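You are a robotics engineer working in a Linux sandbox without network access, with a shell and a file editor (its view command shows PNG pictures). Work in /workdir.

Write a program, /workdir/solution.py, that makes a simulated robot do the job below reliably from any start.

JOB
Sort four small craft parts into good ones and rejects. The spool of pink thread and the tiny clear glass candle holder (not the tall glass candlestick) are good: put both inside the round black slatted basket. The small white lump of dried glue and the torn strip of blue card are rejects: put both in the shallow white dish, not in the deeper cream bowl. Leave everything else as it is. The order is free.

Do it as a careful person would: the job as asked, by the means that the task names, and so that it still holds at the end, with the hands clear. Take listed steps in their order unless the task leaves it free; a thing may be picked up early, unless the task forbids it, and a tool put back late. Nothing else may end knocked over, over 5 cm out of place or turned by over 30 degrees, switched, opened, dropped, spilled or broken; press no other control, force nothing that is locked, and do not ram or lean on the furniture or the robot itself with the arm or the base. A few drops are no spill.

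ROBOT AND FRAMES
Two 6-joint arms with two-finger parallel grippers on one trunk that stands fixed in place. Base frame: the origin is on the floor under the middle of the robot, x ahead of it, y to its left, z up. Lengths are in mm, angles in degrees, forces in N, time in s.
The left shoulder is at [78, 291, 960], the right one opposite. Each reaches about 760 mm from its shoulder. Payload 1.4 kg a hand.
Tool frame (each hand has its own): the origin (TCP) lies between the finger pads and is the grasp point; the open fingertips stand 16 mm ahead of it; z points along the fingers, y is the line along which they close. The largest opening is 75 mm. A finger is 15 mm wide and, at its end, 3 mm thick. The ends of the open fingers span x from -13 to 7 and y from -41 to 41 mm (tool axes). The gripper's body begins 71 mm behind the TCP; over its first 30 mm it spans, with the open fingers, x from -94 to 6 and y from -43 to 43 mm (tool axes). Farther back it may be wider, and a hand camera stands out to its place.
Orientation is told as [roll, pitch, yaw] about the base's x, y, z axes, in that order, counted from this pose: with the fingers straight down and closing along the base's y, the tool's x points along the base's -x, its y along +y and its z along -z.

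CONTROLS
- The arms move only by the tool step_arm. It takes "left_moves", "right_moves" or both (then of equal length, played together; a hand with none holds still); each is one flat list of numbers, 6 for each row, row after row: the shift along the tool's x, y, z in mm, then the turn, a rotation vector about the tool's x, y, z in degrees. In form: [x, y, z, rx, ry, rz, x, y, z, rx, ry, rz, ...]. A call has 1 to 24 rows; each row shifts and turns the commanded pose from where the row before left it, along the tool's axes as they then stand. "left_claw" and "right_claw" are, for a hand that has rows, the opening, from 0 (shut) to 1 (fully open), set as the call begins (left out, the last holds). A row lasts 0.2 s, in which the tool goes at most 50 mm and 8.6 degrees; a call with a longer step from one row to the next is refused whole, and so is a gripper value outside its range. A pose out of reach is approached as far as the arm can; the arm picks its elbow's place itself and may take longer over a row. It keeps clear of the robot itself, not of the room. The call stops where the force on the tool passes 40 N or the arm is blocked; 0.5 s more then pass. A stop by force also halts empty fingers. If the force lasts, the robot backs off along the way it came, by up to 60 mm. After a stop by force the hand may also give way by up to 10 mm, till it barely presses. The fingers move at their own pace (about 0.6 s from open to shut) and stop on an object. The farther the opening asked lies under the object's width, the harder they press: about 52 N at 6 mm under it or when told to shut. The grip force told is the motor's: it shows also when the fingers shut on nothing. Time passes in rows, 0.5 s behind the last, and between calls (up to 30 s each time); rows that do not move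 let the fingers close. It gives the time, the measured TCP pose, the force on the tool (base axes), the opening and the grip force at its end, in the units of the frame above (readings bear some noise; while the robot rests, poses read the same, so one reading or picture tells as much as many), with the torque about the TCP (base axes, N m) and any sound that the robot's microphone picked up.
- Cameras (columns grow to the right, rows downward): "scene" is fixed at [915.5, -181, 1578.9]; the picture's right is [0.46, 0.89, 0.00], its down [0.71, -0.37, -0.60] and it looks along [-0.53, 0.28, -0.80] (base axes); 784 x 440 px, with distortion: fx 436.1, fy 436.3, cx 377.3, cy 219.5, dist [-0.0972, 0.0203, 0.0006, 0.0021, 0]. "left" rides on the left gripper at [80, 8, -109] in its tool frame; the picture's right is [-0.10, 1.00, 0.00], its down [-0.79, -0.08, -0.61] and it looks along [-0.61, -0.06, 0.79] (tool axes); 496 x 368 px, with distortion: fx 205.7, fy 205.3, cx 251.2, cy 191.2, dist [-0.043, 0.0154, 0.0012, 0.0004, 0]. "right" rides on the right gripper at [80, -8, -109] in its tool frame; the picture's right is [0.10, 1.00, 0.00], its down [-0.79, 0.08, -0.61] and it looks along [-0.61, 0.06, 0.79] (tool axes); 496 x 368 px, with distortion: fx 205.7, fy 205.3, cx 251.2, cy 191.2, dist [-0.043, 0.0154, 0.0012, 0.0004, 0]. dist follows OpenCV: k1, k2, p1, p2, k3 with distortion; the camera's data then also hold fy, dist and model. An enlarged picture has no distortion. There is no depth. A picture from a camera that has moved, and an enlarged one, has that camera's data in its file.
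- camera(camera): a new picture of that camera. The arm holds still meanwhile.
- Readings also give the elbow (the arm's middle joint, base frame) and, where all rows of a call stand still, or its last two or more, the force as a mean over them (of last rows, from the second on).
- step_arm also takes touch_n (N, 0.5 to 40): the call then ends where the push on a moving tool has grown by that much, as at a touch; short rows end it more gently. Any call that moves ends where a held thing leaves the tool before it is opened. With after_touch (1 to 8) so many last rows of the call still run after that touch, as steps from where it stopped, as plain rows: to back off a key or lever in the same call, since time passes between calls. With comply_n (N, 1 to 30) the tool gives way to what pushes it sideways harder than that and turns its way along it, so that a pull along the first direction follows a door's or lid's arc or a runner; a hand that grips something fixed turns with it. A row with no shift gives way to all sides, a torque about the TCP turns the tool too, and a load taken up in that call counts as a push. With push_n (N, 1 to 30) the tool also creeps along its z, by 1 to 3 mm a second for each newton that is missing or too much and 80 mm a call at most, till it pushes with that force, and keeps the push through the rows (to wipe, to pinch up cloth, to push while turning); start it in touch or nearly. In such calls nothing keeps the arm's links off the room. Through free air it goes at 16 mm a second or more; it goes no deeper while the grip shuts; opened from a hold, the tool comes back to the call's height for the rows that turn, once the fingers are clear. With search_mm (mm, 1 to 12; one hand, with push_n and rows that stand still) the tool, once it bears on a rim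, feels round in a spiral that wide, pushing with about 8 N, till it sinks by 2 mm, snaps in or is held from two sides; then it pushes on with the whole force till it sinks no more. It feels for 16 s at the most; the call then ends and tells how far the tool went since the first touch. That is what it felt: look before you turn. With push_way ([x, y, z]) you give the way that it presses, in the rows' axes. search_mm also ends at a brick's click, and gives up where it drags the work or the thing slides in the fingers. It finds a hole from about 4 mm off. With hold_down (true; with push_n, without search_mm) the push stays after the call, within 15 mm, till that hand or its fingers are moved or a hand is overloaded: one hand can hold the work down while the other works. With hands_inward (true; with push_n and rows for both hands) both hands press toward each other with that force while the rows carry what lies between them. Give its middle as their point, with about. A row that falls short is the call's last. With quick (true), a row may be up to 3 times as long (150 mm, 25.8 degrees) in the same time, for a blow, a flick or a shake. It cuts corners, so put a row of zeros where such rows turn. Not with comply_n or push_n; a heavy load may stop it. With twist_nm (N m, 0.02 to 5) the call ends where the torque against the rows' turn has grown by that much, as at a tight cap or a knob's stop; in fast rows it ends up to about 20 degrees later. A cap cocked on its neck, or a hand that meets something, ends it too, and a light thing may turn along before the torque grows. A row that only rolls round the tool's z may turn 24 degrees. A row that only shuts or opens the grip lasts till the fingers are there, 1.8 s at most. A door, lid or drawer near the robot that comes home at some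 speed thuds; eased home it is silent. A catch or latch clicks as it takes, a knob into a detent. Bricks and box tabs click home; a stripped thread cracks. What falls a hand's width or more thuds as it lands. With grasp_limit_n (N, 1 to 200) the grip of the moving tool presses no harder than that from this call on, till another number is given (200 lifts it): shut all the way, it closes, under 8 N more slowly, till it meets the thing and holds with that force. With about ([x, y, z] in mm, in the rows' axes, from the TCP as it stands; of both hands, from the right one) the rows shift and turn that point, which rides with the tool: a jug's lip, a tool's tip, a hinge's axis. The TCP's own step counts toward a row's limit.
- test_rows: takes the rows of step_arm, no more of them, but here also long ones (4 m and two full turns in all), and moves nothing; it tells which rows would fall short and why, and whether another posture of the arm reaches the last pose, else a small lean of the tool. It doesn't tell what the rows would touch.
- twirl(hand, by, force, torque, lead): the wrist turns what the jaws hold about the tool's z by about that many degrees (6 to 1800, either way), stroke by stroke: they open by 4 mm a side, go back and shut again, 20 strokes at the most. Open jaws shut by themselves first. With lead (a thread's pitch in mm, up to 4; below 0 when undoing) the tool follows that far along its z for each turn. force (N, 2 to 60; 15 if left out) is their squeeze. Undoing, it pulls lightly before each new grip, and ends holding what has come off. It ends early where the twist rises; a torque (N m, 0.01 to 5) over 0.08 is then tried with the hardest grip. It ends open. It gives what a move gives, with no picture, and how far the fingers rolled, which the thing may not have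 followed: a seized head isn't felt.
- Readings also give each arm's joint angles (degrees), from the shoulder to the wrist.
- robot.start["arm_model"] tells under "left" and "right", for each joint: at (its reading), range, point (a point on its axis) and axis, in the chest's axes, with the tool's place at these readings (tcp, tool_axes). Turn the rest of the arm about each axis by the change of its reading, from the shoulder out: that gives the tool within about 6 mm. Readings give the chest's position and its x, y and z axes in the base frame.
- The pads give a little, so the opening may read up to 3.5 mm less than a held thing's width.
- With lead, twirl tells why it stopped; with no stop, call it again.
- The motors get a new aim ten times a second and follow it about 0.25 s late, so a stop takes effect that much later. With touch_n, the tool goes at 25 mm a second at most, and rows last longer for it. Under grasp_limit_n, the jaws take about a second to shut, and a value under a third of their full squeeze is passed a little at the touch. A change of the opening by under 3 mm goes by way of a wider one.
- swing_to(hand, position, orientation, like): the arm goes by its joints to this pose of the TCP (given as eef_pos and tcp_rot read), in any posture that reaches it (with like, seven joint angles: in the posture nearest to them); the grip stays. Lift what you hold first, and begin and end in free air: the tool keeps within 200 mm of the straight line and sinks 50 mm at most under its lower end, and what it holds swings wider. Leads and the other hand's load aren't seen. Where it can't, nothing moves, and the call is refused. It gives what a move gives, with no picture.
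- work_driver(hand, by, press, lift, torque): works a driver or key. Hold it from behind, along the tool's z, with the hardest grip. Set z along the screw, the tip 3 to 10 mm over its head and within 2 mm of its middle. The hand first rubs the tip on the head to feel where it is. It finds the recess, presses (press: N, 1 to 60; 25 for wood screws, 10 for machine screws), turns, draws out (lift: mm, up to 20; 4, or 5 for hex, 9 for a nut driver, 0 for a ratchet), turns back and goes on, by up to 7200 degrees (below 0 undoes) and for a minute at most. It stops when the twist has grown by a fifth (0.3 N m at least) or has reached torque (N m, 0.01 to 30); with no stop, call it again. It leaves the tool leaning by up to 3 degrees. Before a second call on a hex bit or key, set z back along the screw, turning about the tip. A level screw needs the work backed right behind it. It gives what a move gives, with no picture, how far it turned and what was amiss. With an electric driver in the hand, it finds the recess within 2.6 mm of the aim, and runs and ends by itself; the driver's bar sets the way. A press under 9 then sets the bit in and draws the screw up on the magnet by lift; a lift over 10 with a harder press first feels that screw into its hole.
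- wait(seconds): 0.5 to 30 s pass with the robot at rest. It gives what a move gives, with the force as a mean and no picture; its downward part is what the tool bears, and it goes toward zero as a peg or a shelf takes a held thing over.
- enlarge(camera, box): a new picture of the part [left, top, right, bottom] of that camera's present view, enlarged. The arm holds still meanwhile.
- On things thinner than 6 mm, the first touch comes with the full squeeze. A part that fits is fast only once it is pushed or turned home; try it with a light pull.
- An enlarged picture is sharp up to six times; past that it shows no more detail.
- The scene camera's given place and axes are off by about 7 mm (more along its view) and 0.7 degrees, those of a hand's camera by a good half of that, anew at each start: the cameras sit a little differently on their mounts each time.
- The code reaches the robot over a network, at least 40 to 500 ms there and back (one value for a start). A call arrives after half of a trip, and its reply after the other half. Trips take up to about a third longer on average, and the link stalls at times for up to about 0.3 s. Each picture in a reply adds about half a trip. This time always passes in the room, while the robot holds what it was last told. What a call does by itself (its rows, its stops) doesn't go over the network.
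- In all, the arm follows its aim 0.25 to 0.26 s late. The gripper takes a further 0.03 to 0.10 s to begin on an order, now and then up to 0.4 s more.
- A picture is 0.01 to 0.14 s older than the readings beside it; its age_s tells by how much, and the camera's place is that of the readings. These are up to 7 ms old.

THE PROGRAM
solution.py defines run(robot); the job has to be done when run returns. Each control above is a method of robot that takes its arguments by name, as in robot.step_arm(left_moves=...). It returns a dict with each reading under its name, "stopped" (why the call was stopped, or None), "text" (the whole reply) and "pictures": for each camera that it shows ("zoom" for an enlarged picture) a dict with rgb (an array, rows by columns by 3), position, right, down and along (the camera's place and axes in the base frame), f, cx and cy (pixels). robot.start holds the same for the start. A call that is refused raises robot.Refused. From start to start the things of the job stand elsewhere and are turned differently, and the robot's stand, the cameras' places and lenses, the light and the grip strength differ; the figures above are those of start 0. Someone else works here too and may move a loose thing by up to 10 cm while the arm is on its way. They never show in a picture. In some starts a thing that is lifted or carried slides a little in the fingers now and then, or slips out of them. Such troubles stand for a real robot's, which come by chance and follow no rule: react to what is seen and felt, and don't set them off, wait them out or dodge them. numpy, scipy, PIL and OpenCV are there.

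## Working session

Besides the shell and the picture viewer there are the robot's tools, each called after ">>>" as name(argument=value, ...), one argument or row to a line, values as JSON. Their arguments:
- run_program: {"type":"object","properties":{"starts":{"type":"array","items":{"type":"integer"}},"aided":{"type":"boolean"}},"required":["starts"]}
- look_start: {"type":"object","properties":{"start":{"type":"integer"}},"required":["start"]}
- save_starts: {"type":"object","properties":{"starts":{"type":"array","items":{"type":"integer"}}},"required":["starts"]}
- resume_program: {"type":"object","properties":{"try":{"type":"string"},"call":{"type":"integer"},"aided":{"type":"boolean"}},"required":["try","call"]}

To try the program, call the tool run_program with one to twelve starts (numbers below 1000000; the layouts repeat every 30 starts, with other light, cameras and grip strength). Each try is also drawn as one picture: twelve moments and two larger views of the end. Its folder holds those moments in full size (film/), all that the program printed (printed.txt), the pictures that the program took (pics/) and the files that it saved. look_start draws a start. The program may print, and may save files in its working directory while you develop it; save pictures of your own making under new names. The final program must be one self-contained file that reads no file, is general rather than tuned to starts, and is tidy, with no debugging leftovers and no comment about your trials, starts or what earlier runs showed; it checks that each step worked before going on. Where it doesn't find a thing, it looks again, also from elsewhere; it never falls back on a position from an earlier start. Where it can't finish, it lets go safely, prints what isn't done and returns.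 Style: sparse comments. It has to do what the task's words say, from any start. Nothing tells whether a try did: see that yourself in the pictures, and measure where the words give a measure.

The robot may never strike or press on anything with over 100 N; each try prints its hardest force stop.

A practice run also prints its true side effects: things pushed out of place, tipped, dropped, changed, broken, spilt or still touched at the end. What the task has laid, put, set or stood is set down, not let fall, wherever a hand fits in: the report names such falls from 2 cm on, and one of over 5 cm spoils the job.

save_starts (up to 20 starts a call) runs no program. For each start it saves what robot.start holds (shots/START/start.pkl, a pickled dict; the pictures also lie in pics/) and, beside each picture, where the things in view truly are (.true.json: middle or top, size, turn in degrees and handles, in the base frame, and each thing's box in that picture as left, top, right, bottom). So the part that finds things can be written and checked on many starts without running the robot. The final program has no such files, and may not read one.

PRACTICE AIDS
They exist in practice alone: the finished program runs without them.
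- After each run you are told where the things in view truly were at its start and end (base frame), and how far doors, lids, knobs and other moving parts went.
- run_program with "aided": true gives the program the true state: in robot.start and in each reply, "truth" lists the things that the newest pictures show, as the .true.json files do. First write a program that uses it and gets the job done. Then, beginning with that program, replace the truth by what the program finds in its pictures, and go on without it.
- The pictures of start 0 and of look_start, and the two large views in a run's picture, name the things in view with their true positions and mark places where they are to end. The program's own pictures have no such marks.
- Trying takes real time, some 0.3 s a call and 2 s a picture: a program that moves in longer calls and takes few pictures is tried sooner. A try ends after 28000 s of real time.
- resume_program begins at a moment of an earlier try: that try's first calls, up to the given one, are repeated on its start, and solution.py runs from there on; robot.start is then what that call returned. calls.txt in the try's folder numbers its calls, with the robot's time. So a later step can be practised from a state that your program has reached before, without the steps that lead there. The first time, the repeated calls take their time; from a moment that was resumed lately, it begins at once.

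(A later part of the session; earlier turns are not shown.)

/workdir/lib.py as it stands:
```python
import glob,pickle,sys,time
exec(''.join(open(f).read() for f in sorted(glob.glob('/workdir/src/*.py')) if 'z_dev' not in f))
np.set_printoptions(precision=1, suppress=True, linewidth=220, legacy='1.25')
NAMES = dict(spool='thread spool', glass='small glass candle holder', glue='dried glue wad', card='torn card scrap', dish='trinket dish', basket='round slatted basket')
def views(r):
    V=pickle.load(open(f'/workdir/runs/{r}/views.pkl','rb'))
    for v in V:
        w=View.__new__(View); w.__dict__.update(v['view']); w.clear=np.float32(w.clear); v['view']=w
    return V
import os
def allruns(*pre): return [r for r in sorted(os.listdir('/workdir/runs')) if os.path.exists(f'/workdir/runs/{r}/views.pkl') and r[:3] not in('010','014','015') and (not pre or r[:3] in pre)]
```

```bash
cd /workdir && cat src/c_view.py src/d_find.py
```

```text
def sample(image, uv):
    count = uv.size // 2
    rows = np.zeros((count // 1024 + 1, 1024, 2), np.float32)
    rows.reshape(-1, 2)[:count] = uv.reshape(-1, 2)
    values = cv2.remap(image, rows, None, cv2.INTER_LINEAR, borderMode=cv2.BORDER_CONSTANT)
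    return values.reshape((-1,) + image.shape[2:])[:count].reshape(uv.shape[:-1] + image.shape[2:])


def blur(image, sigma):
    return cv2.GaussianBlur(image, (0, 0), sigma)


def disc(radius):
    size = 2 * int(round(radius)) + 1
    return cv2.getStructuringElement(cv2.MORPH_ELLIPSE, (size, size))


class View:
    """A picture with its camera."""

    def __init__(self, picture):
        self.rgb = np.asarray(picture["rgb"])
        self.position = np.array(picture["position"], float)
        self.axes = self.stated = np.array([picture["right"], picture["down"], picture["along"]], float)
        self.f = np.array([picture["f"], picture.get("fy", picture["f"])])
        self.centre = np.array([picture["cx"], picture["cy"]])
        self.dist = picture.get("dist", np.zeros(5))
        self.size = np.array(self.rgb.shape[1::-1])
        self.clear = np.zeros(self.rgb.shape[:2], np.float32)
        self.clear[4:-4, 4:-4] = 1

    def moved(self, pivot, twist, shift):
        view, Q = copy.copy(self), turn(twist)
        view.position, view.axes = pivot + shift + Q @ (self.position - pivot), self.axes @ Q.T
        return view

    def enlarged(self, picture):
        """An enlarged picture of the same camera, placed and masked as this one is."""
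        view = View(picture)
        view.position, view.axes = self.position, view.axes @ self.stated.T @ self.axes
        pixels = np.stack(np.meshgrid(*map(np.arange, view.size)), -1)
        view.clear *= sample(self.clear, self.project(self.position + view.ray(pixels))) > 0.99
        return view

    def patch(self, at, size, along=None):
        """The picture of a camera in the same place that faces the point, at a fixed scale there."""
        view, half = copy.copy(self), int(size * SCALE / 2)
        along = at - self.position if along is None else along
        right = np.cross(self.axes[1], along)
        view.axes = np.array([axis / norm(axis) for axis in (right, np.cross(along, right), along)])
        view.f, view.dist = np.full(2, SCALE * view.depth(at)), np.zeros(5)
        view.centre = half - SCALE * view.axes[:2] @ (at - self.position)
        offsets = np.stack(np.meshgrid(*[np.arange(-half, half + 1) / SCALE] * 2), -1)
        uv = self.project(at + offsets @ view.axes[:2])
        shrink = self.f[0] / norm(at - self.position) / SCALE
        view.rgb = sample(blur(self.rgb, 0.4 * shrink) if shrink > 1.5 else self.rgb, uv)
        view.clear = np.float32(sample(self.clear, uv) > 0.99)
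        return view

    def ray(self, uv):
        return (uv - self.centre) / self.f @ self.axes[:2] + self.axes[2]

    def ground(self, uv, z):
        """Where the ray through a pixel of an undistorted picture meets that height."""
        ray = self.ray(uv)
        return self.position + ray * (z - self.position[2]) / min(ray[2], -0.05)

    def depth(self, points):
        return (points - self.position) @ self.axes[2]

    def overlooks(self, spots):
        """Those spots of the table that it sees, and not at a grazing angle."""
        steep = (norm(spots - self.position) < 2 * (self.position[2] - TABLE)) & (self.depth(spots) > 40)
        return spots[steep & (np.abs(2 * self.project(spots) / self.size - 1).max(1) < 1.1)]

    def project(self, points):
        d = (points - self.position) @ self.axes.T
        x, y = (np.clip(d[..., i] / np.maximum(d[..., 2], 1e-3), -4, 4) for i in (0, 1))
        k1, k2, p1, p2, _ = self.dist
        r2 = x * x + y * y
        k = 1 + r2 * (k1 + r2 * k2)
        u = x * k + 2 * p1 * x * y + p2 * (r2 + 2 * x * x)
        v = y * k + 2 * p2 * x * y + p1 * (r2 + 2 * y * y)
        return np.stack([u, v], -1) * self.f + self.centre

    def mask(self, *bodies):
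        """The pixels that these convex bodies cover."""
        image = np.zeros(self.clear.shape, np.uint8)
        for points in bodies:
            points = points[self.depth(points) > 5]
            if len(points):
                cv2.fillConvexPoly(image, cv2.convexHull(np.int32(16 * self.project(points))), 1, shift=4)
        return image

    def without(self, bodies, margin):
        view = copy.copy(self)
        for points in bodies:
            width = min(margin * self.f[0] / norm(points - self.position).mean(), 25)
            view.clear = view.clear * (1 - cv2.dilate(self.mask(points), disc(width)))
        return view

    def outline(self, points, spacing):
        """Evenly spaced points on a convex thing's outline, with the outward normals in the picture."""
        points = points[self.depth(points) > 0.3 * norm(points - self.position)]
        if len(points) < 10:
            return np.zeros((0, 3)), np.zeros((0, 2))
        uv = self.project(points)
        ring = cv2.convexHull(uv.astype(np.float32), returnPoints=False)[:, 0]
        ring = np.append(ring, ring[0])
        run = np.concatenate([[0], np.cumsum(norm(np.diff(points[ring], axis=0)))])
        at = np.arange(0, run[-1], spacing)
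        here, ahead = (np.column_stack([np.interp(s, run, c) for c in points[ring].T]) for s in (at, at + 0.5))
        tangent = self.project(ahead) - self.project(here)
        normals = tangent[:, ::-1] * [1, -1] / (norm(tangent)[:, None] + 1e-9)
        return here, normals * np.sign(np.median(((self.project(here) - uv.mean(0)) * normals).sum(1)))

    def relief(self, kind, distance):
        """A picture in which that container is higher than its surroundings."""
        red = np.log(blur(self.rgb[..., 0].astype(np.float32), 0.7) + 12)
        if kind == "dish":
            return red
        return cv2.morphologyEx(-red, cv2.MORPH_CLOSE, disc(min(5 * self.f[0] / distance, 16)))


def edge_points(relief, clear, uv, normals, reach, least):
    """The steepest outward fall near each point, and whether there is one."""
    offsets = np.arange(-reach, reach + 0.01, 0.25)
    line = uv[:, None] + offsets[:, None] * normals[:, None]
    fall = sample(relief, line - normals[:, None]) - sample(relief, line + normals[:, None])
    fall *= sample(clear, line) > 0.99
    best = (fall * (1 - 0.4 * (offsets / reach) ** 2)).argmax(1)
    rows = np.arange(len(uv))
    return line[rows, best], (fall[rows, best] > least) & (best > 0) & (best < len(offsets) - 1)


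def jacobian(function, x):
    base = function(x)
    return np.stack([(function(x + 0.05 * e) - base) / 0.05 for e in np.eye(len(x))], -1)


def align(outlines, place, spread, clear, least=0.12):
    """Finds the parameters with which `place(x, i, points)` lays outline i on the edges of its relief.

    Each outline is (function of x giving points and normals, relief). Gives x and each outline's match.
    """
    rng = np.random.default_rng(0)
    x = np.zeros(len(spread))
    for scale, width in ((1.2, 3.0), (0.6, 2.5), (0.35, 1.5), (0.2, 1.0)):
        trials = rng.normal(size=(2500, len(x))) * spread * scale * rng.uniform(0.3, 1, (2500, 1))
        trials[0] = 0
        score = -0.15 * (((x + trials) / spread) ** 2).sum(1)
        for i, (curve, relief) in enumerate(outlines):
            points, normals = curve(x)
            if len(points):
                uv = place(x, i, points) + np.einsum("nij,tj->tni", jacobian(lambda y: place(y, i, points), x), trials)
                soft, step = blur(relief, width), 1.3 * width * normals
                fall = np.clip(sample(soft, uv - step) - sample(soft, uv + step), -least, 3 * least) - least
                score += (fall * (sample(clear, uv) > 0.99)).sum(1) / (3 * least)
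        x = x + trials[score.argmax()]
    match = np.zeros(len(outlines))
    for reach in (5, 4, 3, 2.5, 2.5):
        found = []
        for i, (curve, relief) in enumerate(outlines):
            points, normals = curve(x)
            seen = sample(clear, place(x, i, points)) > 0.99 if len(points) else np.zeros(0, bool)
            match[i] = 0
            if seen.sum() >= 20:
                points, normals = points[seen], normals[seen]
                uv = place(x, i, points)
                edges, good = edge_points(relief, clear, uv, normals, reach, least)
                match[i] = (good & (norm(edges - uv) < 1.6)).mean()
                if good.mean() > 0.4:
                    found.append((i, points[good], normals[good], edges[good]))
        if not found:
            break

        def misfit(y):
            # The points of one outline err together, so each outline counts as 20 of them at most.
            gaps = [((place(y, i, P) - edges) * n).sum(1) / (0.3 * reach) for i, P, n, edges in found]
            terms = [np.sign(g) * np.sqrt(np.log1p(g * g) * min(20 / len(g), 1)) for g in gaps]
            return np.concatenate(terms + [y / spread])

        x = least_squares(misfit, x, max_nfev=15).x
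    return x, match


def fit_mount(view, p, R):
    """How far the hand camera sits from its stated place, from the outline of the open fingers."""
    outer = np.array([(7, 40.3, 15), (7, 42.5, 3), (7, 44.7, -10), (7, 57.2, -40)])
    inner = np.array([(-7.5, 38, 15), (-18, 38, 3), (-26, 38, -10)])
    relief = -np.log(blur(view.rgb[..., 0].astype(np.float32), 0.6) + 12)

    def place(x, _, points):
        return view.project(carried(p, R, points - x))

    def finger(side):
        points, normals = [[7.2, 39 * side, 16]], [[0, -1]]
        for edge, outward in ((outer, side), (inner, -side)):
            edge = edge * [1, side, 1]
            for a, b in zip(edge, edge[1:]):
                du, dv = np.diff(place(0, 0, np.array([a, b])), axis=0)[0]
                points += [a + (b - a) * t for t in np.arange(0.06, 1, 0.125)]
                normals += [np.array([dv, -du]) / np.hypot(du, dv) * np.sign(dv) * outward] * 8
        return lambda x: (np.array(points), np.array(normals))

    x, match = align([(finger(side), relief) for side in (-1, 1)], place, np.full(3, 4.0), view.clear, 0.07)
    return x, match.min()


def fit_containers(view, pivot, containers, spread):
    """The camera's twist and shift that lay the containers on their pictures; their own shifts and matches."""
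    def camera(x):
        return view.moved(pivot, x[:3], x[3:6])

    def slide(x, i):
        return np.append(x[6 + 2 * i:8 + 2 * i], 0)

    def place(x, i, points):
        return camera(x).project(points + slide(x, i))

    def curve(i):
        def outline(x):
            points, normals = camera(x).outline(containers[i].points() + slide(x, i), 5)
            sharp = (points[:, 2] > TABLE + 20) | (containers[i].kind == "basket")  # the dish's foot is in its shade
            return points[sharp] - slide(x, i), normals[sharp]
        return outline

    outlines = [(curve(i), view.relief(c.kind, norm(c.at - view.position))) for i, c in enumerate(containers)]
    x, match = align(outlines, place, np.asarray(spread, float), view.clear)
    return x[:3], x[3:6], [slide(x, i) for i in range(len(containers))], match


def peaks(spots, score, count, apart):
    """The best spots that lie at least so far apart."""
    chosen = []
    score = score.copy()
    while len(chosen) < count and len(score) and score.max() > 0:
        chosen.append(score.argmax())
        score[norm(spots - spots[chosen[-1]]) < apart] = 0
    return chosen


def find_container(view, kind, spots):
    """The container among these spots of the table whose outline and colour fit best, or None."""
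    radius, height = WALLS[kind][1]
    ring = level(np.arange(0, 360, 7.5))
    spots = view.overlooks(spots)
    if not len(spots):
        return None
    relief = blur(view.relief(kind, np.median(norm(spots - view.position))), 1.0)
    inner, outer = (view.project(spots[:, None] + r * ring + height * UP) for r in (radius - 5, radius + 6))
    fall = np.clip(sample(relief, inner) - sample(relief, outer), -0.2, 0.3)
    score = (fall * (sample(view.clear, inner) * sample(view.clear, outer) > 0.99)).mean(1)
    found = []
    for i in peaks(spots, score - 0.07, 4, 40):
        thing = Thing(kind, spots[i])
        _, _, slides, match = fit_containers(view, thing.at, [thing], [0.01] * 6 + [5, 5])
        thing.at += slides[0]
        thing.score = match[0] + 2 * score[i]
        if match[0] < 0.7:
            continue
        if kind == "dish":
            inside = view.project(thing.at + revolve([(45, 15), (25, 5)]))
            colours = sample(view.rgb, inside)[sample(view.clear, inside) > 0.99]
            red, _, blue = (np.median(colours, axis=0) if len(colours) else np.zeros(3)) + 10.0
            thing.score += np.log(blue / 200) + 2 * min(np.log(blue / red), -0.15)
        if thing.score > 0.3:
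            found.append(thing)
    return max(found, key=lambda thing: thing.score, default=None)
```

```bash
cd /workdir && cat src/d_parts.py src/e_plan.py
```

```text
def ramp(values, low, high):
    return np.clip((values - low) / (high - low), 0, 1)


def channels(patch):
    return np.log(blur(patch.rgb.astype(np.float32), 0.8) + 8).transpose(2, 0, 1)


def glitter(image, usable):
    """Fine detail that runs in all directions, as the facets of glass show it."""
    detail = blur(np.abs(image - blur(image, 2.5)), 1.2)
    grain = np.percentile(detail[usable], 30) if usable.any() else 1.0
    detail = ramp(detail, 1.5 * grain + 0.003, 3 * grain + 0.04) * usable
    angle = 2 * np.arctan2(*np.gradient(image))
    cos, sin, total = (blur(np.float32(detail * v), 3.5 * SCALE) for v in (np.cos(angle), np.sin(angle), 1))
    return detail * ramp(np.hypot(cos, sin) / (total + 0.01), 0.85, 0.55)


def cues(patch):
    """For each sign of a part, how strongly each pixel shows it."""
    red, green, blue = channels(patch)
    seen = patch.clear > 0
    grey = np.where(seen, patch.rgb[..., 1], np.median(patch.rgb[..., 1][seen])).astype(np.uint8)
    light = green - np.log(cv2.medianBlur(grey, 85) + np.float32(8))
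    foreign = (np.hypot(red - green - 0.22, blue - green + 0.14) > 0.21) | (light > 0.5) | (light < -0.9)
    solid = cv2.morphologyEx(np.uint8(foreign | ~seen), cv2.MORPH_OPEN, disc(2.5 * SCALE))
    bare = (cv2.dilate(solid, disc(3 * SCALE)) == 0) & seen
    signs = {
        "pink": ramp(red + blue - 2 * green, 0.3, 0.5) * ramp(red - green, 0.3, 0.45) * ramp(red - green, 1.1, 0.9),
        "blue": ramp(blue - red, -0.15, 0.1),
        "pale": ramp(light, 0.1, 0.5) * ramp(red - green, 0.42, 0.3) * ramp(blue - green, 0.1, 0),
        "thin": ramp(cv2.morphologyEx(green, cv2.MORPH_TOPHAT, disc(4)), 0.03, 0.2),
        "busy": np.where(bare, glitter(green, bare), 0.3),
    }
    signs = {name: np.float32(np.where(seen, image, 0.3)) for name, image in signs.items()}
    return signs | {"vivid": np.float32(ramp(red - green, 0.45, 0.55) * seen)}


def around(mask, near, far):
    distance = cv2.distanceTransform(1 - mask, cv2.DIST_L2, 3) / SCALE
    return np.uint8((distance > near) & (distance < far))


def pattern(patch, part):
    """What a part shows in a patch, as terms of weight, sign and mask."""
    def mask(*bodies):
        return patch.mask(*map(part.points, bodies))

    def contrast(weight, sign, inside, near=0.5, far=6):
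        return [(weight, sign, inside), (-weight, sign, around(inside, near, far))]

    if part.kind == "card":
        return contrast(1, "blue", mask(part.shape), far=9)
    if part.kind == "spool":
        thread, *ends = (lay(body) if part.lying else body for body in SPOOL)
        end = mask(min(ends, key=lambda body: norm(part.points(body).mean(0) - patch.position)))
        return contrast(0.8, "pink", mask(thread) & ~end, far=9) + [(0.25, "pale", end)]
    if part.kind == "glue":
        lobes = [lobe[:3] + lobe[3] * BALL for lobe in LOBES]
        if part.lying:
            whole = mask(*(lobe * [1, -1, -1] + 14 * UP for lobe in lobes))
            terms = contrast(0.9, "pale", whole)
        else:
            strings = mask(*(np.vstack([a + 0.6 * BALL, b + 0.6 * BALL]) for a, b in STRINGS))
            whole = strings | mask(*lobes)
            terms = contrast(0.7, "pale", whole) + contrast(0.7, "thin", strings, 0.7, 3)
        return terms + [(-1.2, "vivid", around(whole, 0, 7))]
    whole = mask(revolve([(14.5, 0), (17.5, 27)]))
    rim, foot = (mask(revolve([(r, z)])) - mask(revolve([(r - 4.5, z)])) for r, z in ((17.5, 26), (14.5, 2)))
    return [(0.6, "busy", whole), (0.7, "busy", rim | foot), (-1.3, "busy", around(whole, 1, 8)), (-0.6, "pale", whole)]


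def fit_part(view, guess, turns, lying=False):
    """The part's best place within about 15 mm of the guess, scored by how well it matches there."""
    middle = guess.at + guess.shape[:, 2].mean() * UP
    patch = view.patch(middle, 130 if guess.kind == "card" else 110)
    best = Thing(guess.kind, guess.at, score=0)
    if patch.clear.mean() < 0.2:
        return best
    signs, trim = cues(patch), int(15 * SCALE)

    def mean(image, mask):
        mask = np.float32(mask[trim:-trim, trim:-trim])
        return cv2.matchTemplate(image, mask, cv2.TM_CCORR) / max(mask.sum(), 150)

    for yaw in turns:
        part = Thing(guess.kind, guess.at, yaw, lying, guess.at[2] - TABLE)
        score = sum(weight * mean(signs[sign], mask) for weight, sign, mask in pattern(patch, part))
        _, part.score, _, where = cv2.minMaxLoc(score)
        part.at = part.at + patch.ground(patch.centre + where - trim, middle[2]) - middle
        best = part if part.score > best.score else best
    return best


def match_part(view, guess):
    turns = {"card": np.arange(0, 180, 10), "glue": np.arange(0, 360, 10)}.get(guess.kind, [0])
    part = fit_part(view, guess, turns)
    if guess.kind == "spool":
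        lying = fit_part(view, guess, np.arange(0, 180, 15), lying=True)
        part = lying if lying.score > part.score + 0.03 else part
    return fit_part(view, part, part.yaw + np.arange(-6, 7, 3) if len(turns) > 1 or part.lying else [0], part.lying)


def find_parts(view, kind, spots):
    """Every likely sighting of that part at these spots of the table."""
    spots = view.overlooks(spots)
    spots = spots[sample(view.clear, view.project(spots + 12 * UP)) > 0.99]
    if len(spots) < 20:
        return []
    plan = view.patch((spots.min(0) + spots.max(0)) / 2 + 12 * UP, np.ptp(spots, axis=0).max() + 60, along=-UP)
    shown = cv2.resize(cues(plan)[SIGNS[kind]], None, fx=0.25, fy=0.25, interpolation=cv2.INTER_AREA)
    score = sample(blur(shown, 2 * SCALE) - 0.7 * blur(shown, 6 * SCALE), plan.project(spots + 12 * UP) / 4)
    return [match_part(view, Thing(kind, spots[i])) for i in peaks(spots, score - 0.17, 5, 35)]


def find_inside(view, kind, container):
    """The part as it lies in the container that is its goal, or None."""
    (foot, floor), (rim, top), _ = WALLS[container.kind]
    patch = view.patch(container.at + 15 * UP, 170)
    inside = patch.mask(container.points(revolve([(rim - 7, top)]))) * np.uint8(patch.clear)
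    bottom = inside & patch.mask(container.points(revolve([(foot - 2, floor)])))
    if bottom.sum() < 500:
        return None
    signs, (red, green, _) = cues(patch), channels(patch)
    red = blur(red, 0.8)

    def beside(other):
        return 1 - cv2.dilate(cv2.morphologyEx(np.uint8(other), cv2.MORPH_OPEN, disc(2 * SCALE)), disc(4 * SCALE))

    spool = np.uint8((signs["pink"] > 0.5) | (red > np.median(red[bottom > 0]) + 1.2))
    if kind == "glass":
        shown = (cv2.morphologyEx(red, cv2.MORPH_TOPHAT, disc(5 * SCALE)) > 0.25) * bottom * beside(spool)
    elif kind == "spool":
        shown = cv2.erode(spool, disc(3.5 * SCALE)) * inside
    elif kind == "glue":
        shown = glitter(green, inside * beside(signs["blue"] > 0.5) > 0)
    else:
        shown = signs["blue"] * cv2.dilate(inside, disc(5 * SCALE))
    shown = cv2.morphologyEx(np.uint8(shown > 0.5), cv2.MORPH_CLOSE, disc(3 * SCALE))
    window = disc((SHAPES[kind][:, 0].max() + 3) * SCALE)
    _, area, _, where = cv2.minMaxLoc(blur(cv2.filter2D(shown / SCALE ** 2, -1, window), SCALE))
    if area < LEAST_AREA[kind]:
        return None
    part = Thing(kind, patch.ground(np.array(where), TABLE + floor + SHAPES[kind][:, 2].mean()), floor=floor)
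    if kind in ("card", "spool"):
        part = match_part(view, part)
    return part if container.holds(part) else None


def cheapest(cost, penalty):
    """The candidate with the least sum of both; the dear penalty is worked out only as far as needed."""
    best, least = None, np.inf
    order = np.argsort(cost)
    for start in range(0, len(order), 200):
        batch = order[start:start + 200]
        if cost[batch[0]] >= least:
            break
        total = cost[batch] + penalty(batch)
        if total.min() < least:
            best, least = batch[total.argmin()], total.min()
    return best


def crowding(p, R, gap, obstacles, wanted):
    """Penalty for a hand that comes down to these poses with less room than wanted."""
    points = carried(p, R, hand_points(gap))
    room = np.min([clearance(points + lift * UP, obstacles) for lift in (0, 25)], axis=0)
    room = np.minimum(room, points[:, hand_points(gap)[:, 2] < -50, 2].min(1) - TABLE - 12)
    return np.where(room < 0.3 * wanted, np.inf, 25 * np.maximum(1 - room / wanted, 0) ** 2)


def plan_grasp(arm, part, obstacles, goal, failed, last):
    """Pose and opening with which to take the part, leaning as far as the reach to its goal calls for.

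    It shuns the attitudes that have failed, and keeps to the last pose where it can.
    """
    outward = bearing(part.at - arm.base)
    far = np.clip((norm((goal.at - arm.base)[:2]) - 590) / 90, 0, 1)
    narrow = OPENING[part.kind] - np.array([0, 10])
    height, ahead = (np.interp(far, [0, 1], v) for v in GRIP_AT["glue" if part.lying else part.kind])
    if goal.kind == "dish" or part.lying:
        freedom = 50 if part.kind == "glue" else 30
        skew, flip, tilt, lean, gap = grid(np.linspace(-1, 1, 11), [0, 180], np.arange(0, 51, 5), np.arange(-30, 31, 5), narrow)
        heading = part.yaw + flip + freedom * skew
        cost = 4 * np.abs(skew) + 11 * skew ** 2 + 0.9 * np.abs(lean) + 0.15 * np.abs(tilt - 12 - 13 * far)
    else:
        swing, tilt, lean, gap, extra = grid(np.arange(-100, 101, 10), np.arange(0, 61, 5), np.arange(-20, 21, 10), narrow, [0, 5])
        heading, ahead = outward + swing, ahead + extra[:, None]
        cost = 0.6 * np.abs(lean) + 0.25 * np.abs(tilt - 22 - 23 * far) + 2 * extra
    cost += 0.04 * np.abs(wrap(heading - outward)) + 0.4 * (narrow[0] - gap)
    R = attitude(heading, tilt, lean)
    if last is not None:
        cost += np.clip(norm(rotvec(R @ last[1].T)) - 3, 0, 10)
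    cost += sum(5 * (norm(rotvec(R @ other.T)) < 14) for other in failed)
    p = part.at + height * UP - ahead * R[..., 2]
    lowest = p[:, 2] + 16 * R[:, 2, 2] + np.minimum(7 * R[:, 2, 0], -5 * R[:, 2, 0]) - (gap / 2 + 3) * np.abs(R[:, 2, 1])
    p[:, 2] += np.maximum(part.at[2] + 1 - lowest, 0)
    cost[~arm.reaches(p, R, slack=1)] = np.inf
    cost += 8 * ~arm.reaches(p, R, slack=5)

    def penalty(i):
        wide, slim = (crowding(p[i], R[i], g, obstacles, 11) for g in narrow)
        return np.where(gap[i] == narrow[0], wide, slim)

    best = cheapest(cost, penalty)
    return None if best is None else (p[best], R[best], gap[best])


def plan_release(arm, held, upright, gap, goal, obstacles, earlier=None):
    """The pose that sets the held points down in the container as low and as upright as the reach allows.

    Also gives the search's parameters; handed in again as `earlier`, they are only refined.
    """
    outward = bearing(goal.at - arm.base)
    facing = bearing(upright[:, 1]) - 90
    rng = np.random.default_rng(0)
    middle, scales = ([-10, 0, 0, 5, 10], (1.0, 0.4, 0.15)) if earlier is None else (earlier, (0.12,))
    sorted_parts = [thing for thing in obstacles if thing is not goal and goal.holds(thing)]
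    others = [thing for thing in obstacles if thing not in sorted_parts]
    fingers = np.vstack([finger_points(gap, -1), finger_points(gap, 1)])
    aside = 0 if sorted_parts else 12
    resting = goal.surface(goal.at) + (held @ upright[2]).mean() - (held @ upright[2]).min()
    plan = None
    for scale in scales:
        x = middle + scale * rng.normal(size=(6000, 5)) * [22, 22, 45, 14, 16]
        x[0], x[:, 4] = middle, np.maximum(x[:, 4], 0)
        out, left, swing, tilt, lift = x.T
        R = turn(tilt[:, None] * level(outward - 90)) @ turn((outward + swing - facing)[:, None] * UP) @ upright
        spot = goal.at + out[:, None] * level(outward) + left[:, None] * level(outward + 90)
        p = spot - (R @ held.mean(0))
        points = carried(p, R, held)
        rise = (goal.surface(points) - points[..., 2]).max(1) + lift
        p, points = p + rise[:, None] * UP, points + rise[:, None, None] * UP
        fall = points[..., 2].mean(1) - resting
        sideways = np.abs(((spot - goal.at) * R[..., 1]).sum(1))
        cost = fall + 2 * np.maximum(fall - 35, 0) + 0.25 * np.abs(tilt) + 0.04 * np.abs(swing)
        cost += 0.8 * np.maximum(aside - sideways, 0) + 0.05 * np.hypot(out, left)
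        rim = WALLS[goal.kind][1][0] - norm((points - goal.at)[..., :2]).max(1)
        cost += 0.2 * np.maximum(14 - rim, 0) ** 2
        cost[~arm.reaches(p, R, slack=2) | (rim < 7)] = np.inf

        def penalty(i):
            inside = np.concatenate([points[i], carried(p[i], R[i], fingers)], axis=1)
            beside = np.clip(6 - clearance(inside, sorted_parts), 0, 12)
            return crowding(p[i], R[i], gap, others, 9 if goal.kind == "basket" else 6) + 0.2 * beside ** 2

        best = cheapest(cost, penalty)
        if best is not None:
            middle, plan = x[best], (p[best], R[best], x[best])
    return plan


def route(arm, goal, body, obstacles, pace):
    """A path to the pose that keeps the given points of the hand over everything on the way."""
    path = [arm.commanded()] + arm.arc(arm.commanded(), goal, pace)
    points = carried(np.array([p for p, _ in path]), np.array([R for _, R in path]), body)
    lifts = np.maximum(TABLE + 60 - points[..., 2].min(1), 0)
    for _ in range(15):
        lifts += 8 * (clearance(points + lifts[:, None, None] * UP, obstacles) < 28)
    steps = np.arange(len(path))
    lifts = (lifts - 0.5 * pace * np.maximum(np.abs(steps[:, None] - steps) - 1, 0)).max(1)
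    return [arm.above(p, R, lift) for (p, R), lift in zip(path, lifts)] + [goal]
```

```bash
cd /workdir && cat src/f_job.py src/z_dev.py; cat t.py
```

```text
class Job:
    def __init__(self, robot):
        self.robot, self.arm = robot, Arm(robot, "right")
        self.things, self.sorted, self.released = {}, set(), set()
        self.mounts, self.registered, self.mistaken = [], False, []
        self.failed = {kind: [] for kind in GOALS}
        self.load = self.source = None
        out, left = grid(np.arange(0, 900, 4), np.arange(-150, 900, 4))
        spots = np.column_stack([out, left, 0 * out])
        spots = spots[(norm(spots) > 250) & (np.abs(bearing(spots) - 35) < 45)]
        self.spots = spots + [*self.arm.base[:2], TABLE]

    def within(self, centre, radius):
        return self.spots[norm((self.spots - centre)[:, :2]) < radius]

    def obstacles(self, but=None):
        return [thing for thing in self.things.values() if thing is not but]

    def covering(self, p, R):
        """The convex bodies of the hand and its load at that pose."""
        gap = self.arm.gap
        bodies = [finger_points(gap, -1), finger_points(gap, 1), body_points(gap)]
        return [carried(p, R, body) for body in bodies + ([] if self.load is None else [self.load])]

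    def scene(self):
        view = View(self.robot.camera(camera="scene")["pictures"]["scene"])
        return view.without([carried(*self.arm.pose(), hand_points(self.arm.gap))], 5)

    def enlarge(self, camera, view, points):
        uv = view.project(points)
        half = min(np.max(np.ptp(uv, axis=0) / view.size), 1) * view.size / 2
        middle = np.clip((uv.min(0) + uv.max(0)) / 2, half, view.size - half)
        box = [int(v) for v in (*(middle - half), *(middle + half))]
        return view.enlarged(self.robot.enlarge(camera=camera, box=box)["pictures"]["zoom"])

    def look(self):
        """A picture of the hand camera, placed on the map by the containers; this also places the arm."""
        arm = self.arm
        p, R = arm.reading()
        view = View(self.robot.camera(camera="right")["pictures"]["right"])
        if arm.gap > FULL_GAP - 1:
            mount, match = fit_mount(view, p, R)
            if match > 0.7:
                self.mounts.append(mount)
        if self.mounts:
            view.position += R @ np.median(self.mounts, axis=0)
        view = view.without(self.covering(p, R), 3).moved(p, arm.twist, arm.shift)
        containers = [self.things[kind] for kind in WALLS if kind in self.things]
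        turning, shifting, sliding = (1.5, [3.5] * 3, 1.5) if self.registered else (3, [14, 14, 6], 4)
        pivot = arm.pose()[0]
        twist, shift, slides, match = fit_containers(view, pivot, containers, [turning] * 3 + shifting + [sliding] * 4)
        matched = [container.kind for container, share in zip(containers, match) if share > 0.75]
        if matched:
            arm.twist, arm.shift = rotvec(turn(twist) @ turn(arm.twist)), arm.shift + shift
            view = view.moved(pivot, twist, shift)
            for container, slide in zip(containers, slides):
                container.at += slide
            self.registered |= len(matched) == len(WALLS)
        self.follow(view, [kind for kind in WALLS if kind not in matched])
        return view, matched

    def follow(self, view, kinds=WALLS, slack=15):
        """Finds containers that are unknown or have been moved by more than the slack; true if there were any."""
        changed = False
        for kind in kinds:
            old = self.things.get(kind)
            found = find_container(view, kind, self.within(old.at, 130) if old else self.within(self.arm.base, REACH[kind]))
            if found and not (old and norm(found.at - old.at) < slack):
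                self.things[kind], changed = found, True
                for part in self.sorted & set(self.things):
                    if GOALS[part] == kind:
                        self.things[part].at += found.at - old.at
        return changed

    def masked(self, view, kind):
        """The view without what could be taken for that part."""
        hidden = {"basket", GOALS[kind]} | self.sorted
        return view.without([thing.points() for name, thing in self.things.items() if name in hidden], 3)

    def sight(self, view, kind, spots):
        found = find_parts(self.masked(view, kind), kind, spots)
        return [part for part in found if part.score > LEAST_SCORE[kind]]

    def note(self, parts):
        for part in parts:
            if part.kind not in self.things or part.score > self.things[part.kind].score:
                self.things[part.kind] = part

    def survey(self, kinds):
        """Looks for the parts all over the table, in enlarged pictures of the scene camera."""
        whole = self.scene()
        self.follow(whole)
        area = [*self.arm.base[:2], TABLE] + np.vstack([r * level(np.arange(5, 70, 5)) for r in (330, 720)])
        low, high = (np.clip(f(whole.project(area), axis=0), 0, whole.size) for f in (np.min, np.max))
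        tile = whole.size / 3.2
        counts = np.ceil((high - low - 25) / (tile - 25)).astype(int)
        for corner in zip(*grid(*(np.linspace(a, max(b, 0), n) for a, b, n in zip(low, high - tile, counts)))):
            box = [int(v) for v in (*corner, *np.minimum(corner + tile, whole.size))]
            view = whole.enlarged(self.robot.enlarge(camera="scene", box=box)["pictures"]["zoom"])
            for kind in kinds:
                self.note(part for part in self.sight(view, kind, self.within(self.arm.base, REACH["part"]))
                          if not any(wrong.kind == kind and norm(wrong.at - part.at) < 20 for wrong in self.mistaken))

    def travel(self, p, R):
        body = hand_points(self.arm.gap) if self.load is None else np.vstack([hand_points(self.arm.gap), self.load])
        pace = 35 if self.load is None else 20
        return self.arm.play(route(self.arm, (p, R), body, self.obstacles(), pace))

    def look_over(self, target):
        heading = bearing(target - self.arm.base)
        self.travel(*self.arm.above(target - 100 * level(heading), attitude(heading, 20), 170))
        view, _ = self.look()
        for kind in set(GOALS) - set(self.things) - self.sorted:
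            self.note(self.sight(view, kind, self.within(self.arm.base, REACH["part"])))

    def search(self, kind):
        """Looks for a thing from the scene camera and then from all over the table."""
        if kind not in self.things:
            self.survey([kind] if kind in GOALS else [])
        for radius, heading in ((560, 55), (560, 35), (560, 15), (700, 12), (690, 30)):
            if kind not in self.things:
                self.look_over([*self.arm.base[:2], TABLE] + radius * level(heading))
        return kind in self.things

    def spot(self, kind):
        """Places the part anew by the hand camera; false if it is nowhere near."""
        view, _ = self.look()
        old = self.things.pop(kind)
        close = self.enlarge("right", view, old.points(revolve([(55, 0), (45, 40)])))
        part = match_part(self.masked(close, kind), old)
        if part.score > SHADED_SCORE[kind] and norm(part.at - old.at) < 25:
            self.note([part])
        else:
            self.mistaken.append(old)
        if part.score < LEAST_SCORE[kind] or kind not in self.things:
            self.note(self.sight(view, kind, self.within(old.at, 140)))
        if kind in self.things:
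            part, dish = self.things[kind], self.things["dish"]
            part.at[2] = dish.surface(part.at) if dish.holds(part) else TABLE
        return kind in self.things

    def approach(self, kind):
        """Comes down over the part in two steps, looking for it at each; gives the pose to grip it in, or None."""
        arm, last, low = self.arm, None, False
        for _ in range(8):
            part = self.things[kind]
            plan = plan_grasp(arm, part, self.obstacles(part), self.things[GOALS[kind]], self.failed[kind], last)
            if plan is None:
                return None
            p, R, gap = plan
            if last is None or not alike(last, (p, R)):
                self.travel(*arm.above(p, R, HIGH_LOOK))
                low = False
            elif low:
                return p, R
            else:
                arm.grip(gap)
                arm.steer(*arm.above(p, R, LOW_LOOK))
                low = True
            last = p, R
            if not self.spot(kind):
                return None

    def holding(self, kind):
        return WIDTH[kind][0] < self.arm.gap < WIDTH[kind][1]

    def let_go(self, gap, height):
        """Opens the fingers and draws them off upward."""
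        arm = self.arm
        self.load = None
        arm.grip(gap, 3)
        arm.move(*arm.above(*arm.pose(), height), pace=10)
        arm.grip(FULL_GAP, 3)

    def straddle(self, kind, p, R):
        """Sets the fingertips on the table around a low part, moved along the line of sight if its height was off."""
        arm = self.arm
        line = self.things[kind].at - (p + LOW_LOOK * UP + R @ CAMERA)
        slide = line * np.clip(arm.land(), -7, 7) / line[2]
        if norm(slide[:2]) > 3.5:
            self.things[kind].at += slide
            arm.move(*arm.above(*arm.pose(), 15), pace=8)
            arm.descend(p + slide, R, (8, 1))
            arm.land()
        arm.narrow(WIDTH[kind][1] + 2, SQUEEZE[kind])

    def pick(self, kind):
        arm = self.arm
        pose = self.approach(kind)
        if pose and arm.descend(*pose, (18, 1)):
            if kind in ("card", "glue"):
                self.straddle(kind, *pose)
            arm.grip(0, 7, grasp_limit_n=SQUEEZE[kind])
            if self.holding(kind):
                p, R = self.source = arm.pose()
                self.load = (self.things.pop(kind).points() - p) @ R
                arm.move(*arm.above(p, R, 50), pace=4)
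                arm.rest()
                if self.holding(kind):
                    self.released.discard(kind)
                    return True
        self.failed[kind].append(arm.pose()[1])
        self.let_go(OPENING[kind], 60)
        return False

    def lower(self, p, R, lift):
        """Lowers the load to the pose; false if something is in the way or a container has been moved."""
        to_rim, inside = (lift - 15, lift - 35), [height for height in (48, 25, 12, 0) if height < lift - 40]
        return all(self.arm.descend(p + 1.5 * UP, R, heights) and not self.follow(self.scene()) for heights in (to_rim, inside))

    def hover(self, kind, gap):
        """Carries the load over its goal and looks at that; gives the pose to let go in and the height over it."""
        arm = self.arm

        def plan(earlier=None):
            return plan_release(arm, self.load, self.source[1], gap, self.things[GOALS[kind]], self.obstacles(), earlier)

        goal, first = self.things[GOALS[kind]], plan()
        if first is None:
            return None
        p, R, parameters = first
        lift = max(TABLE + WALLS[goal.kind][1][1] + 40 - carried(p, R, self.load)[:, 2].min(), 50)
        if self.travel(*arm.above(p, R, lift)):
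            if goal.kind not in self.look()[1]:
                self.follow(self.scene())
            if self.things[goal.kind] is goal and (final := plan(parameters)):
                return *final[:2], lift

    def place(self, kind):
        """Sets the held part down in its goal, or else back where it came from."""
        arm = self.arm
        gap = arm.gap + 10
        for _ in range(6):
            pose = self.hover(kind, gap)
            arm.rest()
            if pose and self.holding(kind):
                if self.lower(*pose):
                    if self.holding(kind):
                        self.released.add(kind)
                    return self.let_go(gap, pose[2] + 15)
                arm.move(*arm.above(*arm.pose(), 40), pace=10)
            if not self.holding(kind):
                break
        self.put_back()

    def put_back(self):
        if self.load is not None and self.arm.gap > 4:
            self.travel(*self.arm.above(*self.source, 60))
            self.arm.descend(*self.source, (35, 18, 1))
        self.let_go(self.arm.gap + 12, 60)

    def withdraw(self):
        if norm((self.arm.pose()[0] - self.arm.base)[:2]) > 250:
            self.travel(*self.arm.tucked())
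        self.arm.park()

    def inspect(self, kinds):
        """Those of the parts that are seen in their goals once the arm is out of the way."""
        self.withdraw()
        whole, seen = self.scene(), set()
        self.follow(whole, slack=0)
        for name in sorted({GOALS[kind] for kind in kinds}):
            goal = self.things[name]
            view = self.enlarge("scene", whole, goal.points())
            for kind in kinds:
                if GOALS[kind] == name and (part := find_inside(view, kind, goal)):
                    self.things[kind] = part
                    seen.add(kind)
        return seen

    def sort(self, kind):
        """Brings one part to its goal. One that was let go in there and shows nowhere else counts as hidden in it."""
        for _ in range(3):
            if not self.search(kind):
                return kind in self.released
            if self.pick(kind):
                self.place(kind)
            self.things.pop(kind, None)
            if self.inspect([kind]):
                return True
        return False

    def review(self):
        """Takes back as sorted whatever has got out of its goal again."""
        doubtful = self.sorted - self.inspect(self.sorted)
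        if doubtful:
            self.things = {kind: thing for kind, thing in self.things.items() if kind not in doubtful}
            self.survey(doubtful)
            self.sorted -= doubtful & set(self.things)

    def work(self):
        self.survey(GOALS)
        Arm(self.robot, "left").park()
        if not all(self.search(kind) for kind in WALLS):
            return
        middle = np.mean([self.things[kind].at for kind in WALLS], axis=0)
        self.look_over(middle - 60 * level(bearing(middle - self.arm.base)))
        for _ in range(3):
            for kind in GOALS:
                if kind not in self.sorted and self.sort(kind):
                    self.sorted.add(kind)
            self.review()
            if len(self.sorted) == len(GOALS):
                break


def run(robot):
    job = Job(robot)
    try:
        job.work()
    except robot.Refused as refusal:
        print(f"Stopped by a refused call: {refusal}")
        job.put_back()
    job.withdraw()
    for kind, goal in GOALS.items():
        if kind not in job.sorted:
            print(f"Not done: the {kind} is not in the {goal}.")


import pickle, traceback, time as _time
np.set_printoptions(precision=1, suppress=True, linewidth=220, legacy='1.25')
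NAMES = dict(spool='thread spool', glass='small glass candle holder', glue='dried glue wad', card='torn card scrap', dish='trinket dish', basket='round slatted basket')
TRUTH, VIEWS, JOB = {}, [], []
_print = print


def print(*a):
    if str(a[0]).startswith(('Not done', 'Stopped')): _print(*a)
    _print(*a, file=_LOG, flush=True)


class Spy:
    def __init__(s, robot):
        s.r, s.start, s.Refused, s.n = robot, robot.start, robot.Refused, 0
        s.take(robot.start)

    def take(s, reply):
        for t in reply.get('truth', []):
            old = TRUTH.get(t['name'])
            held = JOB and JOB[0].load is not None and t['name'] == NAMES.get(JOB[0].kind)
            if old and 'centre' in t and norm(np.array(t['centre']) - old['centre']) > 4 and not held:
                print('  MOVED', t['name'], old['centre'], t['centre'], 'call', s.n)
            elif old and t['name'] in (NAMES['dish'], NAMES['basket'], 'ring light') and (t['centre'] != old['centre'] or t['tilt'] > 1):
                print('  NUDGE', t['name'], np.array(t['centre']) - old['centre'], 'yaw', t['yaw'] - old['yaw'], 'tilt', t['tilt'], 'call', s.n)
            TRUTH[t['name']] = t
        if reply.get('stopped'):
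            print('  STOP call', s.n, reply['stopped'])
        if 'out of reach' in reply.get('text', ''):
            print('  SHORT call', s.n, [l for l in reply['text'].splitlines() if 'out of reach' in l][0][60:300], reply.get('right_joint angles'))
        return reply

    def __getattr__(s, name):
        def call(**kw):
            s.n += 1
            return s.take(getattr(s.r, name)(**kw))
        return call


def offset():
    job = JOB[0]
    d = [(job.things[k].at - TRUTH[NAMES[k]]['centre']) * [1, 1, 0] for k in WALLS if k in job.things and NAMES[k] in TRUTH]
    return np.zeros(3) if not d else min(d, key=norm) if norm(d[0] - d[-1]) > 12 else np.mean(d, 0)


def show(part):
    if part is None: return 'none'
    t = TRUTH.get(NAMES[part.kind]); s = '%s %.2f at %s yaw %d%s' % (part.kind, part.score, part.at[:2].round(), part.yaw, ' lying' * part.lying)
    if t:
        s += ' err %s' % (part.at - t['centre'] - offset())[:2]
        if part.kind in ('card', 'glue'): s += ' eyaw %d' % wrap(part.yaw - t['yaw'] - 110 * (part.kind == 'glue'), 180)
    return s


def state(tag):
    job = JOB[0]; a = job.arm; q, Q = a.pose(); st = a.state; t = TRUTH.get(NAMES.get(job.kind))
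    tips = carried(q, Q, np.vstack([finger_points(a.gap, 1), finger_points(a.gap, -1)]))[:, 2].min() - TABLE
    print('  %-7s #%d' % (tag, job.robot.n), 'tips %.1f' % tips, 'cmd', a.commanded()[0] - q, 'F', np.array(st['right_wrist_force']), 'gap', a.gap, st['right_grip_force'],
          *(('obj(tool)', (t['centre'] + offset() - q) @ Q, 'z', t['centre'][2], 'tilt', t['tilt']) if t else ()))


def keep(tag, view, kind):
    job = JOB[0]
    if any(v['view']['rgb'] is view.rgb for v in VIEWS[-3:]): return
    d = dict(view.__dict__); d['clear'] = np.uint8(d['clear'])
    VIEWS.append(dict(view=d, tag=tag, truth=copy.deepcopy(TRUTH), offset=offset(), args=(kind,), kind=job.kind, held=job.load is not None, sorted=set(job.sorted),
                      things={k: (t.at.copy(), t.yaw, t.lying, t.score) for k, t in job.things.items()}, call=job.robot.n, pose=job.arm.pose(), gap=job.arm.gap))


def hook(owner, name, before=None, after=None):
    get, put = (owner.get, owner.__setitem__) if isinstance(owner, dict) else (lambda n: getattr(owner, n), lambda n, v: setattr(owner, n, v))
    f = get(name)
    def g(*a, **k):
        if before: before(*a, **k)
        r = f(*a, **k)
        if after: after(r, *a, **k)
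        return r
    put(name, g)


def _pick(job, kind):
    job.kind = kind; print('PICK', kind, job.arm.state['time'], show(job.things[kind]))
def _plan(r, arm, part, *a):
    if r is None: print('! no grasp plan', show(part))
    else:
        q = arm.joints(*r[:2])[0]; print('  plan tilt %d yaw %d roll %d gap %d r %d' % (q[3], q[4], q[5], r[2], norm((part.at - arm.base)[:2])), 'skew %d' % wrap(bearing(r[1][:, 1]) - 90 - part.yaw, 180))
def _spot(r, job, kind):
    print('  spot' if r else '! lost', show(job.things.get(kind)), '(close %s)' % LAST[0])
LAST = ['']
def _match(r, view, guess):
    if view.f[0] > 300 and view.position[2] < 1200: LAST[0] = '%.2f' % r.score; keep('close', view, guess.kind)
def _look(r, job):
    keep('hand', r[0], None); print('  look #%d' % job.robot.n, r[1], 'twist', job.arm.twist, 'shift', job.arm.shift - offset(), 'mounts', len(job.mounts))
def _sight(r, job, view, kind, spots):
    keep('sight', view, kind)
    for p in r: print('  sight', show(p))
def _inside(r, view, kind, c):
    keep('inside', view, kind); print('  inside' if r else '! not inside', kind, show(r))
def _follow(r, job, view, *a, **k):
    if r and not k and job.robot.n > 1: print('! follow #%d' % job.robot.n, 'scene' if view.position[2] > 1200 else 'hand', [show(job.things[k]) for k in WALLS if k in job.things])

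G = globals()
hook(Job, 'pick', _pick, lambda r, *a: state('picked' if r else '! failed'))
hook(G, 'plan_grasp', None, _plan)
hook(G, 'plan_release', None, lambda r, arm, held, up, gap, goal, *a: print('  fall %d' % (carried(r[0], r[1], held)[:, 2].mean() - goal.surface(goal.at) - (held @ up[2]).mean() + (held @ up[2]).min()), r[2]) if r else print('! no release plan'))
hook(G, 'match_part', None, _match)
hook(G, 'find_inside', None, _inside)
hook(Job, 'spot', None, _spot)
hook(Job, 'look', None, _look)
hook(Job, 'sight', None, _sight)
hook(Job, 'follow', None, _follow)
hook(Job, 'survey', lambda job, kinds: print('SURVEY', list(kinds)))
hook(Job, 'look_over', lambda job, t: print('OVER', t))
hook(Job, 'put_back', lambda job: state('! putback'))
hook(Job, 'lower', None, lambda r, *a: state('lowered' if r else '! notlowered'))
hook(Arm, 'grip', lambda a, gap, *r, **k: gap == 0 and state('down'), lambda r, a, gap, *x, **k: gap == 0 and state('shut'))
hook(Arm, 'narrow', lambda a, *g: setattr(a, 'n0', 0), lambda r, a, *g: a.n0 > 0 and state('! eased'))
hook(Arm, 'land', None, lambda r, a: (setattr(a, 'n0', getattr(a, 'n0', 0) + 1), state('landed')))
hook(Arm, 'steer', None, lambda r, a, p, R, **k: JOB[0].load is not None and print('    steer #%d' % a.robot.n, 'miss', a.pose()[0] - p, 'z %.0f' % (p[2] - TABLE), 'cmd', a.commanded()[0] - a.pose()[0], 'F', np.array(a.state['right_wrist_force']), 'room %.1f' % clearance(carried(*a.pose(), hand_points(a.gap)), [JOB[0].things[GOALS[JOB[0].kind]]])))
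hook(Arm, 'descend', None, lambda r, a, p, R, h: r or state('! heldup %s' % (h,)))
hook(Job, '__init__', None, lambda r, job, robot: (JOB.append(job), setattr(job, 'kind', None)))
_run = run


def run(robot):
    global _LOG
    _LOG = open('dev.txt', 'w')
    try:
        _run(Spy(robot))
    except Exception:
        traceback.print_exc(file=__import__('sys').stdout); print(traceback.format_exc())
    pickle.dump(VIEWS, open('views.pkl', 'wb'))
    print('end cpu %d' % _time.process_time())
from lib import *
from scipy.optimize import minimize
P=[]
for v in views('024_start204'):
    t=v['truth'].get(NAMES['glue'])
    if t and v['tag'] in('sight','hand') and 190<v['call']<212:
        w=v['view']; c=t['centre']+v['offset']; p=w.patch(c,110)
        if p.clear.mean()<.5 or w.depth(c)<40: continue
        q=match_part(w,Thing('glue',c)); c=np.append(q.at[:2],TABLE+7); p=w.patch(c,110)
        P.append((p,cues(p)['pale'],c,v['call']))
print([x[3] for x in P])
def masks(p,c,R):
    return p.mask(*(c+(l[:3]-[0,0,5])@R.T+l[3]*BALL for l in LOBES))
def score(R,show=False):
    s=[];T=[]
    for p,pale,c,_ in P:
        m=masks(p,c,R); tr=12
        k=np.float32(m)/m.sum(); a=np.float32(around(m,.5,6)); k-=a/a.sum()
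        r=cv2.matchTemplate(pale,k[tr:-tr,tr:-tr],cv2.TM_CCORR); _,b,_,wh=cv2.minMaxLoc(r); s.append(b)
        if show:
            im=p.rgb[...,::-1].copy(); cv2.drawContours(im,cv2.findContours(m,0,1)[0],-1,(0,255,0),1,offset=(wh[0]-tr,wh[1]-tr)); T.append(cv2.resize(im,None,fx=1.6,fy=1.6))
    return (s,np.hstack(T)) if show else np.mean(s)
C=Rotation.random(2500,random_state=0); C=[r.as_matrix() for r in C if r.as_matrix()[2,2]<-0.4]
sc=np.array([score(R) for R in C]); rows=[]
for i in np.argsort(-sc)[:5]:
    o=minimize(lambda x:-score(turn(x)@C[i]),np.zeros(3),method='Nelder-Mead',options=dict(initial_simplex=np.vstack([np.zeros(3),8*np.eye(3)]),maxfev=80))
    R=turn(o.x)@C[i]; s,im=score(R,True); rows.append(im)
    print(np.round(s,2).tolist(),'ZYX',Rotation.from_matrix(R).as_euler('ZYX',degrees=True),'ZXY',Rotation.from_matrix(R).as_euler('ZXY',degrees=True))
cv2.imwrite('o.png',np.vstack(rows))
```

```bash
cd /workdir && sed -i 's/r=cv2.matchTemplate(pale,k\[tr:-tr,tr:-tr\]/r=cv2.matchTemplate(pale,np.float32(k)[tr:-tr,tr:-tr]/' t.py && time python3 t.py; cat lib.py; cat t_flip.py
```

```text
[197, 201, 203, 205]
[0.8, 0.84, 0.81, 0.82] ZYX [-21.9 -16.  178.1] ZXY [ 157.6    1.8 -164. ]
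[0.79, 0.85, 0.81, 0.82] ZYX [-20.4 -13.  177.4] ZXY [ 159.     2.5 -167. ]
[0.8, 0.85, 0.81, 0.81] ZYX [-20.5 -14.8 178.9] ZXY [ 159.2    1.1 -165.2]
[0.8, 0.84, 0.81, 0.82] ZYX [-22.  -16.3 177.9] ZXY [ 157.4    2.  -163.7]
[0.76, 0.75, 0.78, 0.78] ZYX [114.1  11.8 151.3] ZXY [-59.6  28.  166.7]
import glob,pickle,sys,time
exec(''.join(open(f).read() for f in sorted(glob.glob('/workdir/src/*.py')) if 'z_dev' not in f))
np.set_printoptions(precision=1, suppress=True, linewidth=220, legacy='1.25')
NAMES = dict(spool='thread spool', glass='small glass candle holder', glue='dried glue wad', card='torn card scrap', dish='trinket dish', basket='round slatted basket')
def views(r):
    V=pickle.load(open(f'/workdir/runs/{r}/views.pkl','rb'))
    for v in V:
        w=View.__new__(View); w.__dict__.update(v['view']); w.clear=np.float32(w.clear); v['view']=w
    return V
import os
def allruns(*pre): return [r for r in sorted(os.listdir('/workdir/runs')) if os.path.exists(f'/workdir/runs/{r}/views.pkl') and r[:3] not in('010','014','015') and (not pre or r[:3] in pre)]
from lib import *
from multiprocessing import Pool
cv2.setNumThreads(1)
x,y=grid(np.arange(150,950,4),np.arange(-500,450,4)); S=np.column_stack([x,y,TABLE+0*x])
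d=S-[60,-300,TABLE]; S=S[(norm(d)>250)&(norm(d)<780)&(bearing(d)>-10)&(bearing(d)<80)]
def one(r):
    out=[];seen=set()
    for i,v in enumerate(views(r)):
        w=v['view']
        if v['held'] or v['tag']=='inside' or v['tag']=='hand' and i%3: continue
        if v['tag']=='close' and v['args']!=('glue',): continue
        if v['tag']=='sight' and v['call']>12 and r!='024_start204' and i%4: continue
        for k in WALLS:
            t=v['truth'].get(NAMES[k])
            if t: w=w.without([Thing(k,t['centre']+v['offset']).points()],3)
        t=v['truth'].get(NAMES['glue']); c=t['centre']+v['offset'] if t else np.zeros(3)
        for p in find_parts(w,'glue',S):
            q=fit_part(w,p,np.arange(0,360,10),True)
            near=min(((norm((q.at-T['centre']-v['offset'])[:2]),n) for n,T in v['truth'].items() if 'centre' in T))
            out.append((norm((p.at-c)[:2])<22,t['tilt'] if t else 0,p.score,q.score,v['tag'],r,v['call'],near[1] if near[0]<40 else '?',q.yaw,(q.at-c)[:2]))
    return out
R=sum(Pool(2).map(one,allruns('022','023','024')),[])
np.set_printoptions(precision=2)
up=[x for x in R if x[0] and x[1]<90]; print('upright',len(up),'flip-up',np.sort([x[3]-x[2] for x in up])[::-1][:20])
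for x in [x for x in R if x[0] and x[1]>90][:12]: print('flipped %.2f %.2f'%x[2:4],x[4],x[6],x[8],x[9].round())
for x in sorted([x for x in R if not x[0]],key=lambda x:-x[3])[:14]: print('false %.2f %.2f'%x[2:4],*x[4:8])
print('false upright',np.sort([x[2] for x in R if not x[0]])[::-1][:10])
real	0m9.019s
user	0m8.983s
sys	0m0.137s
```

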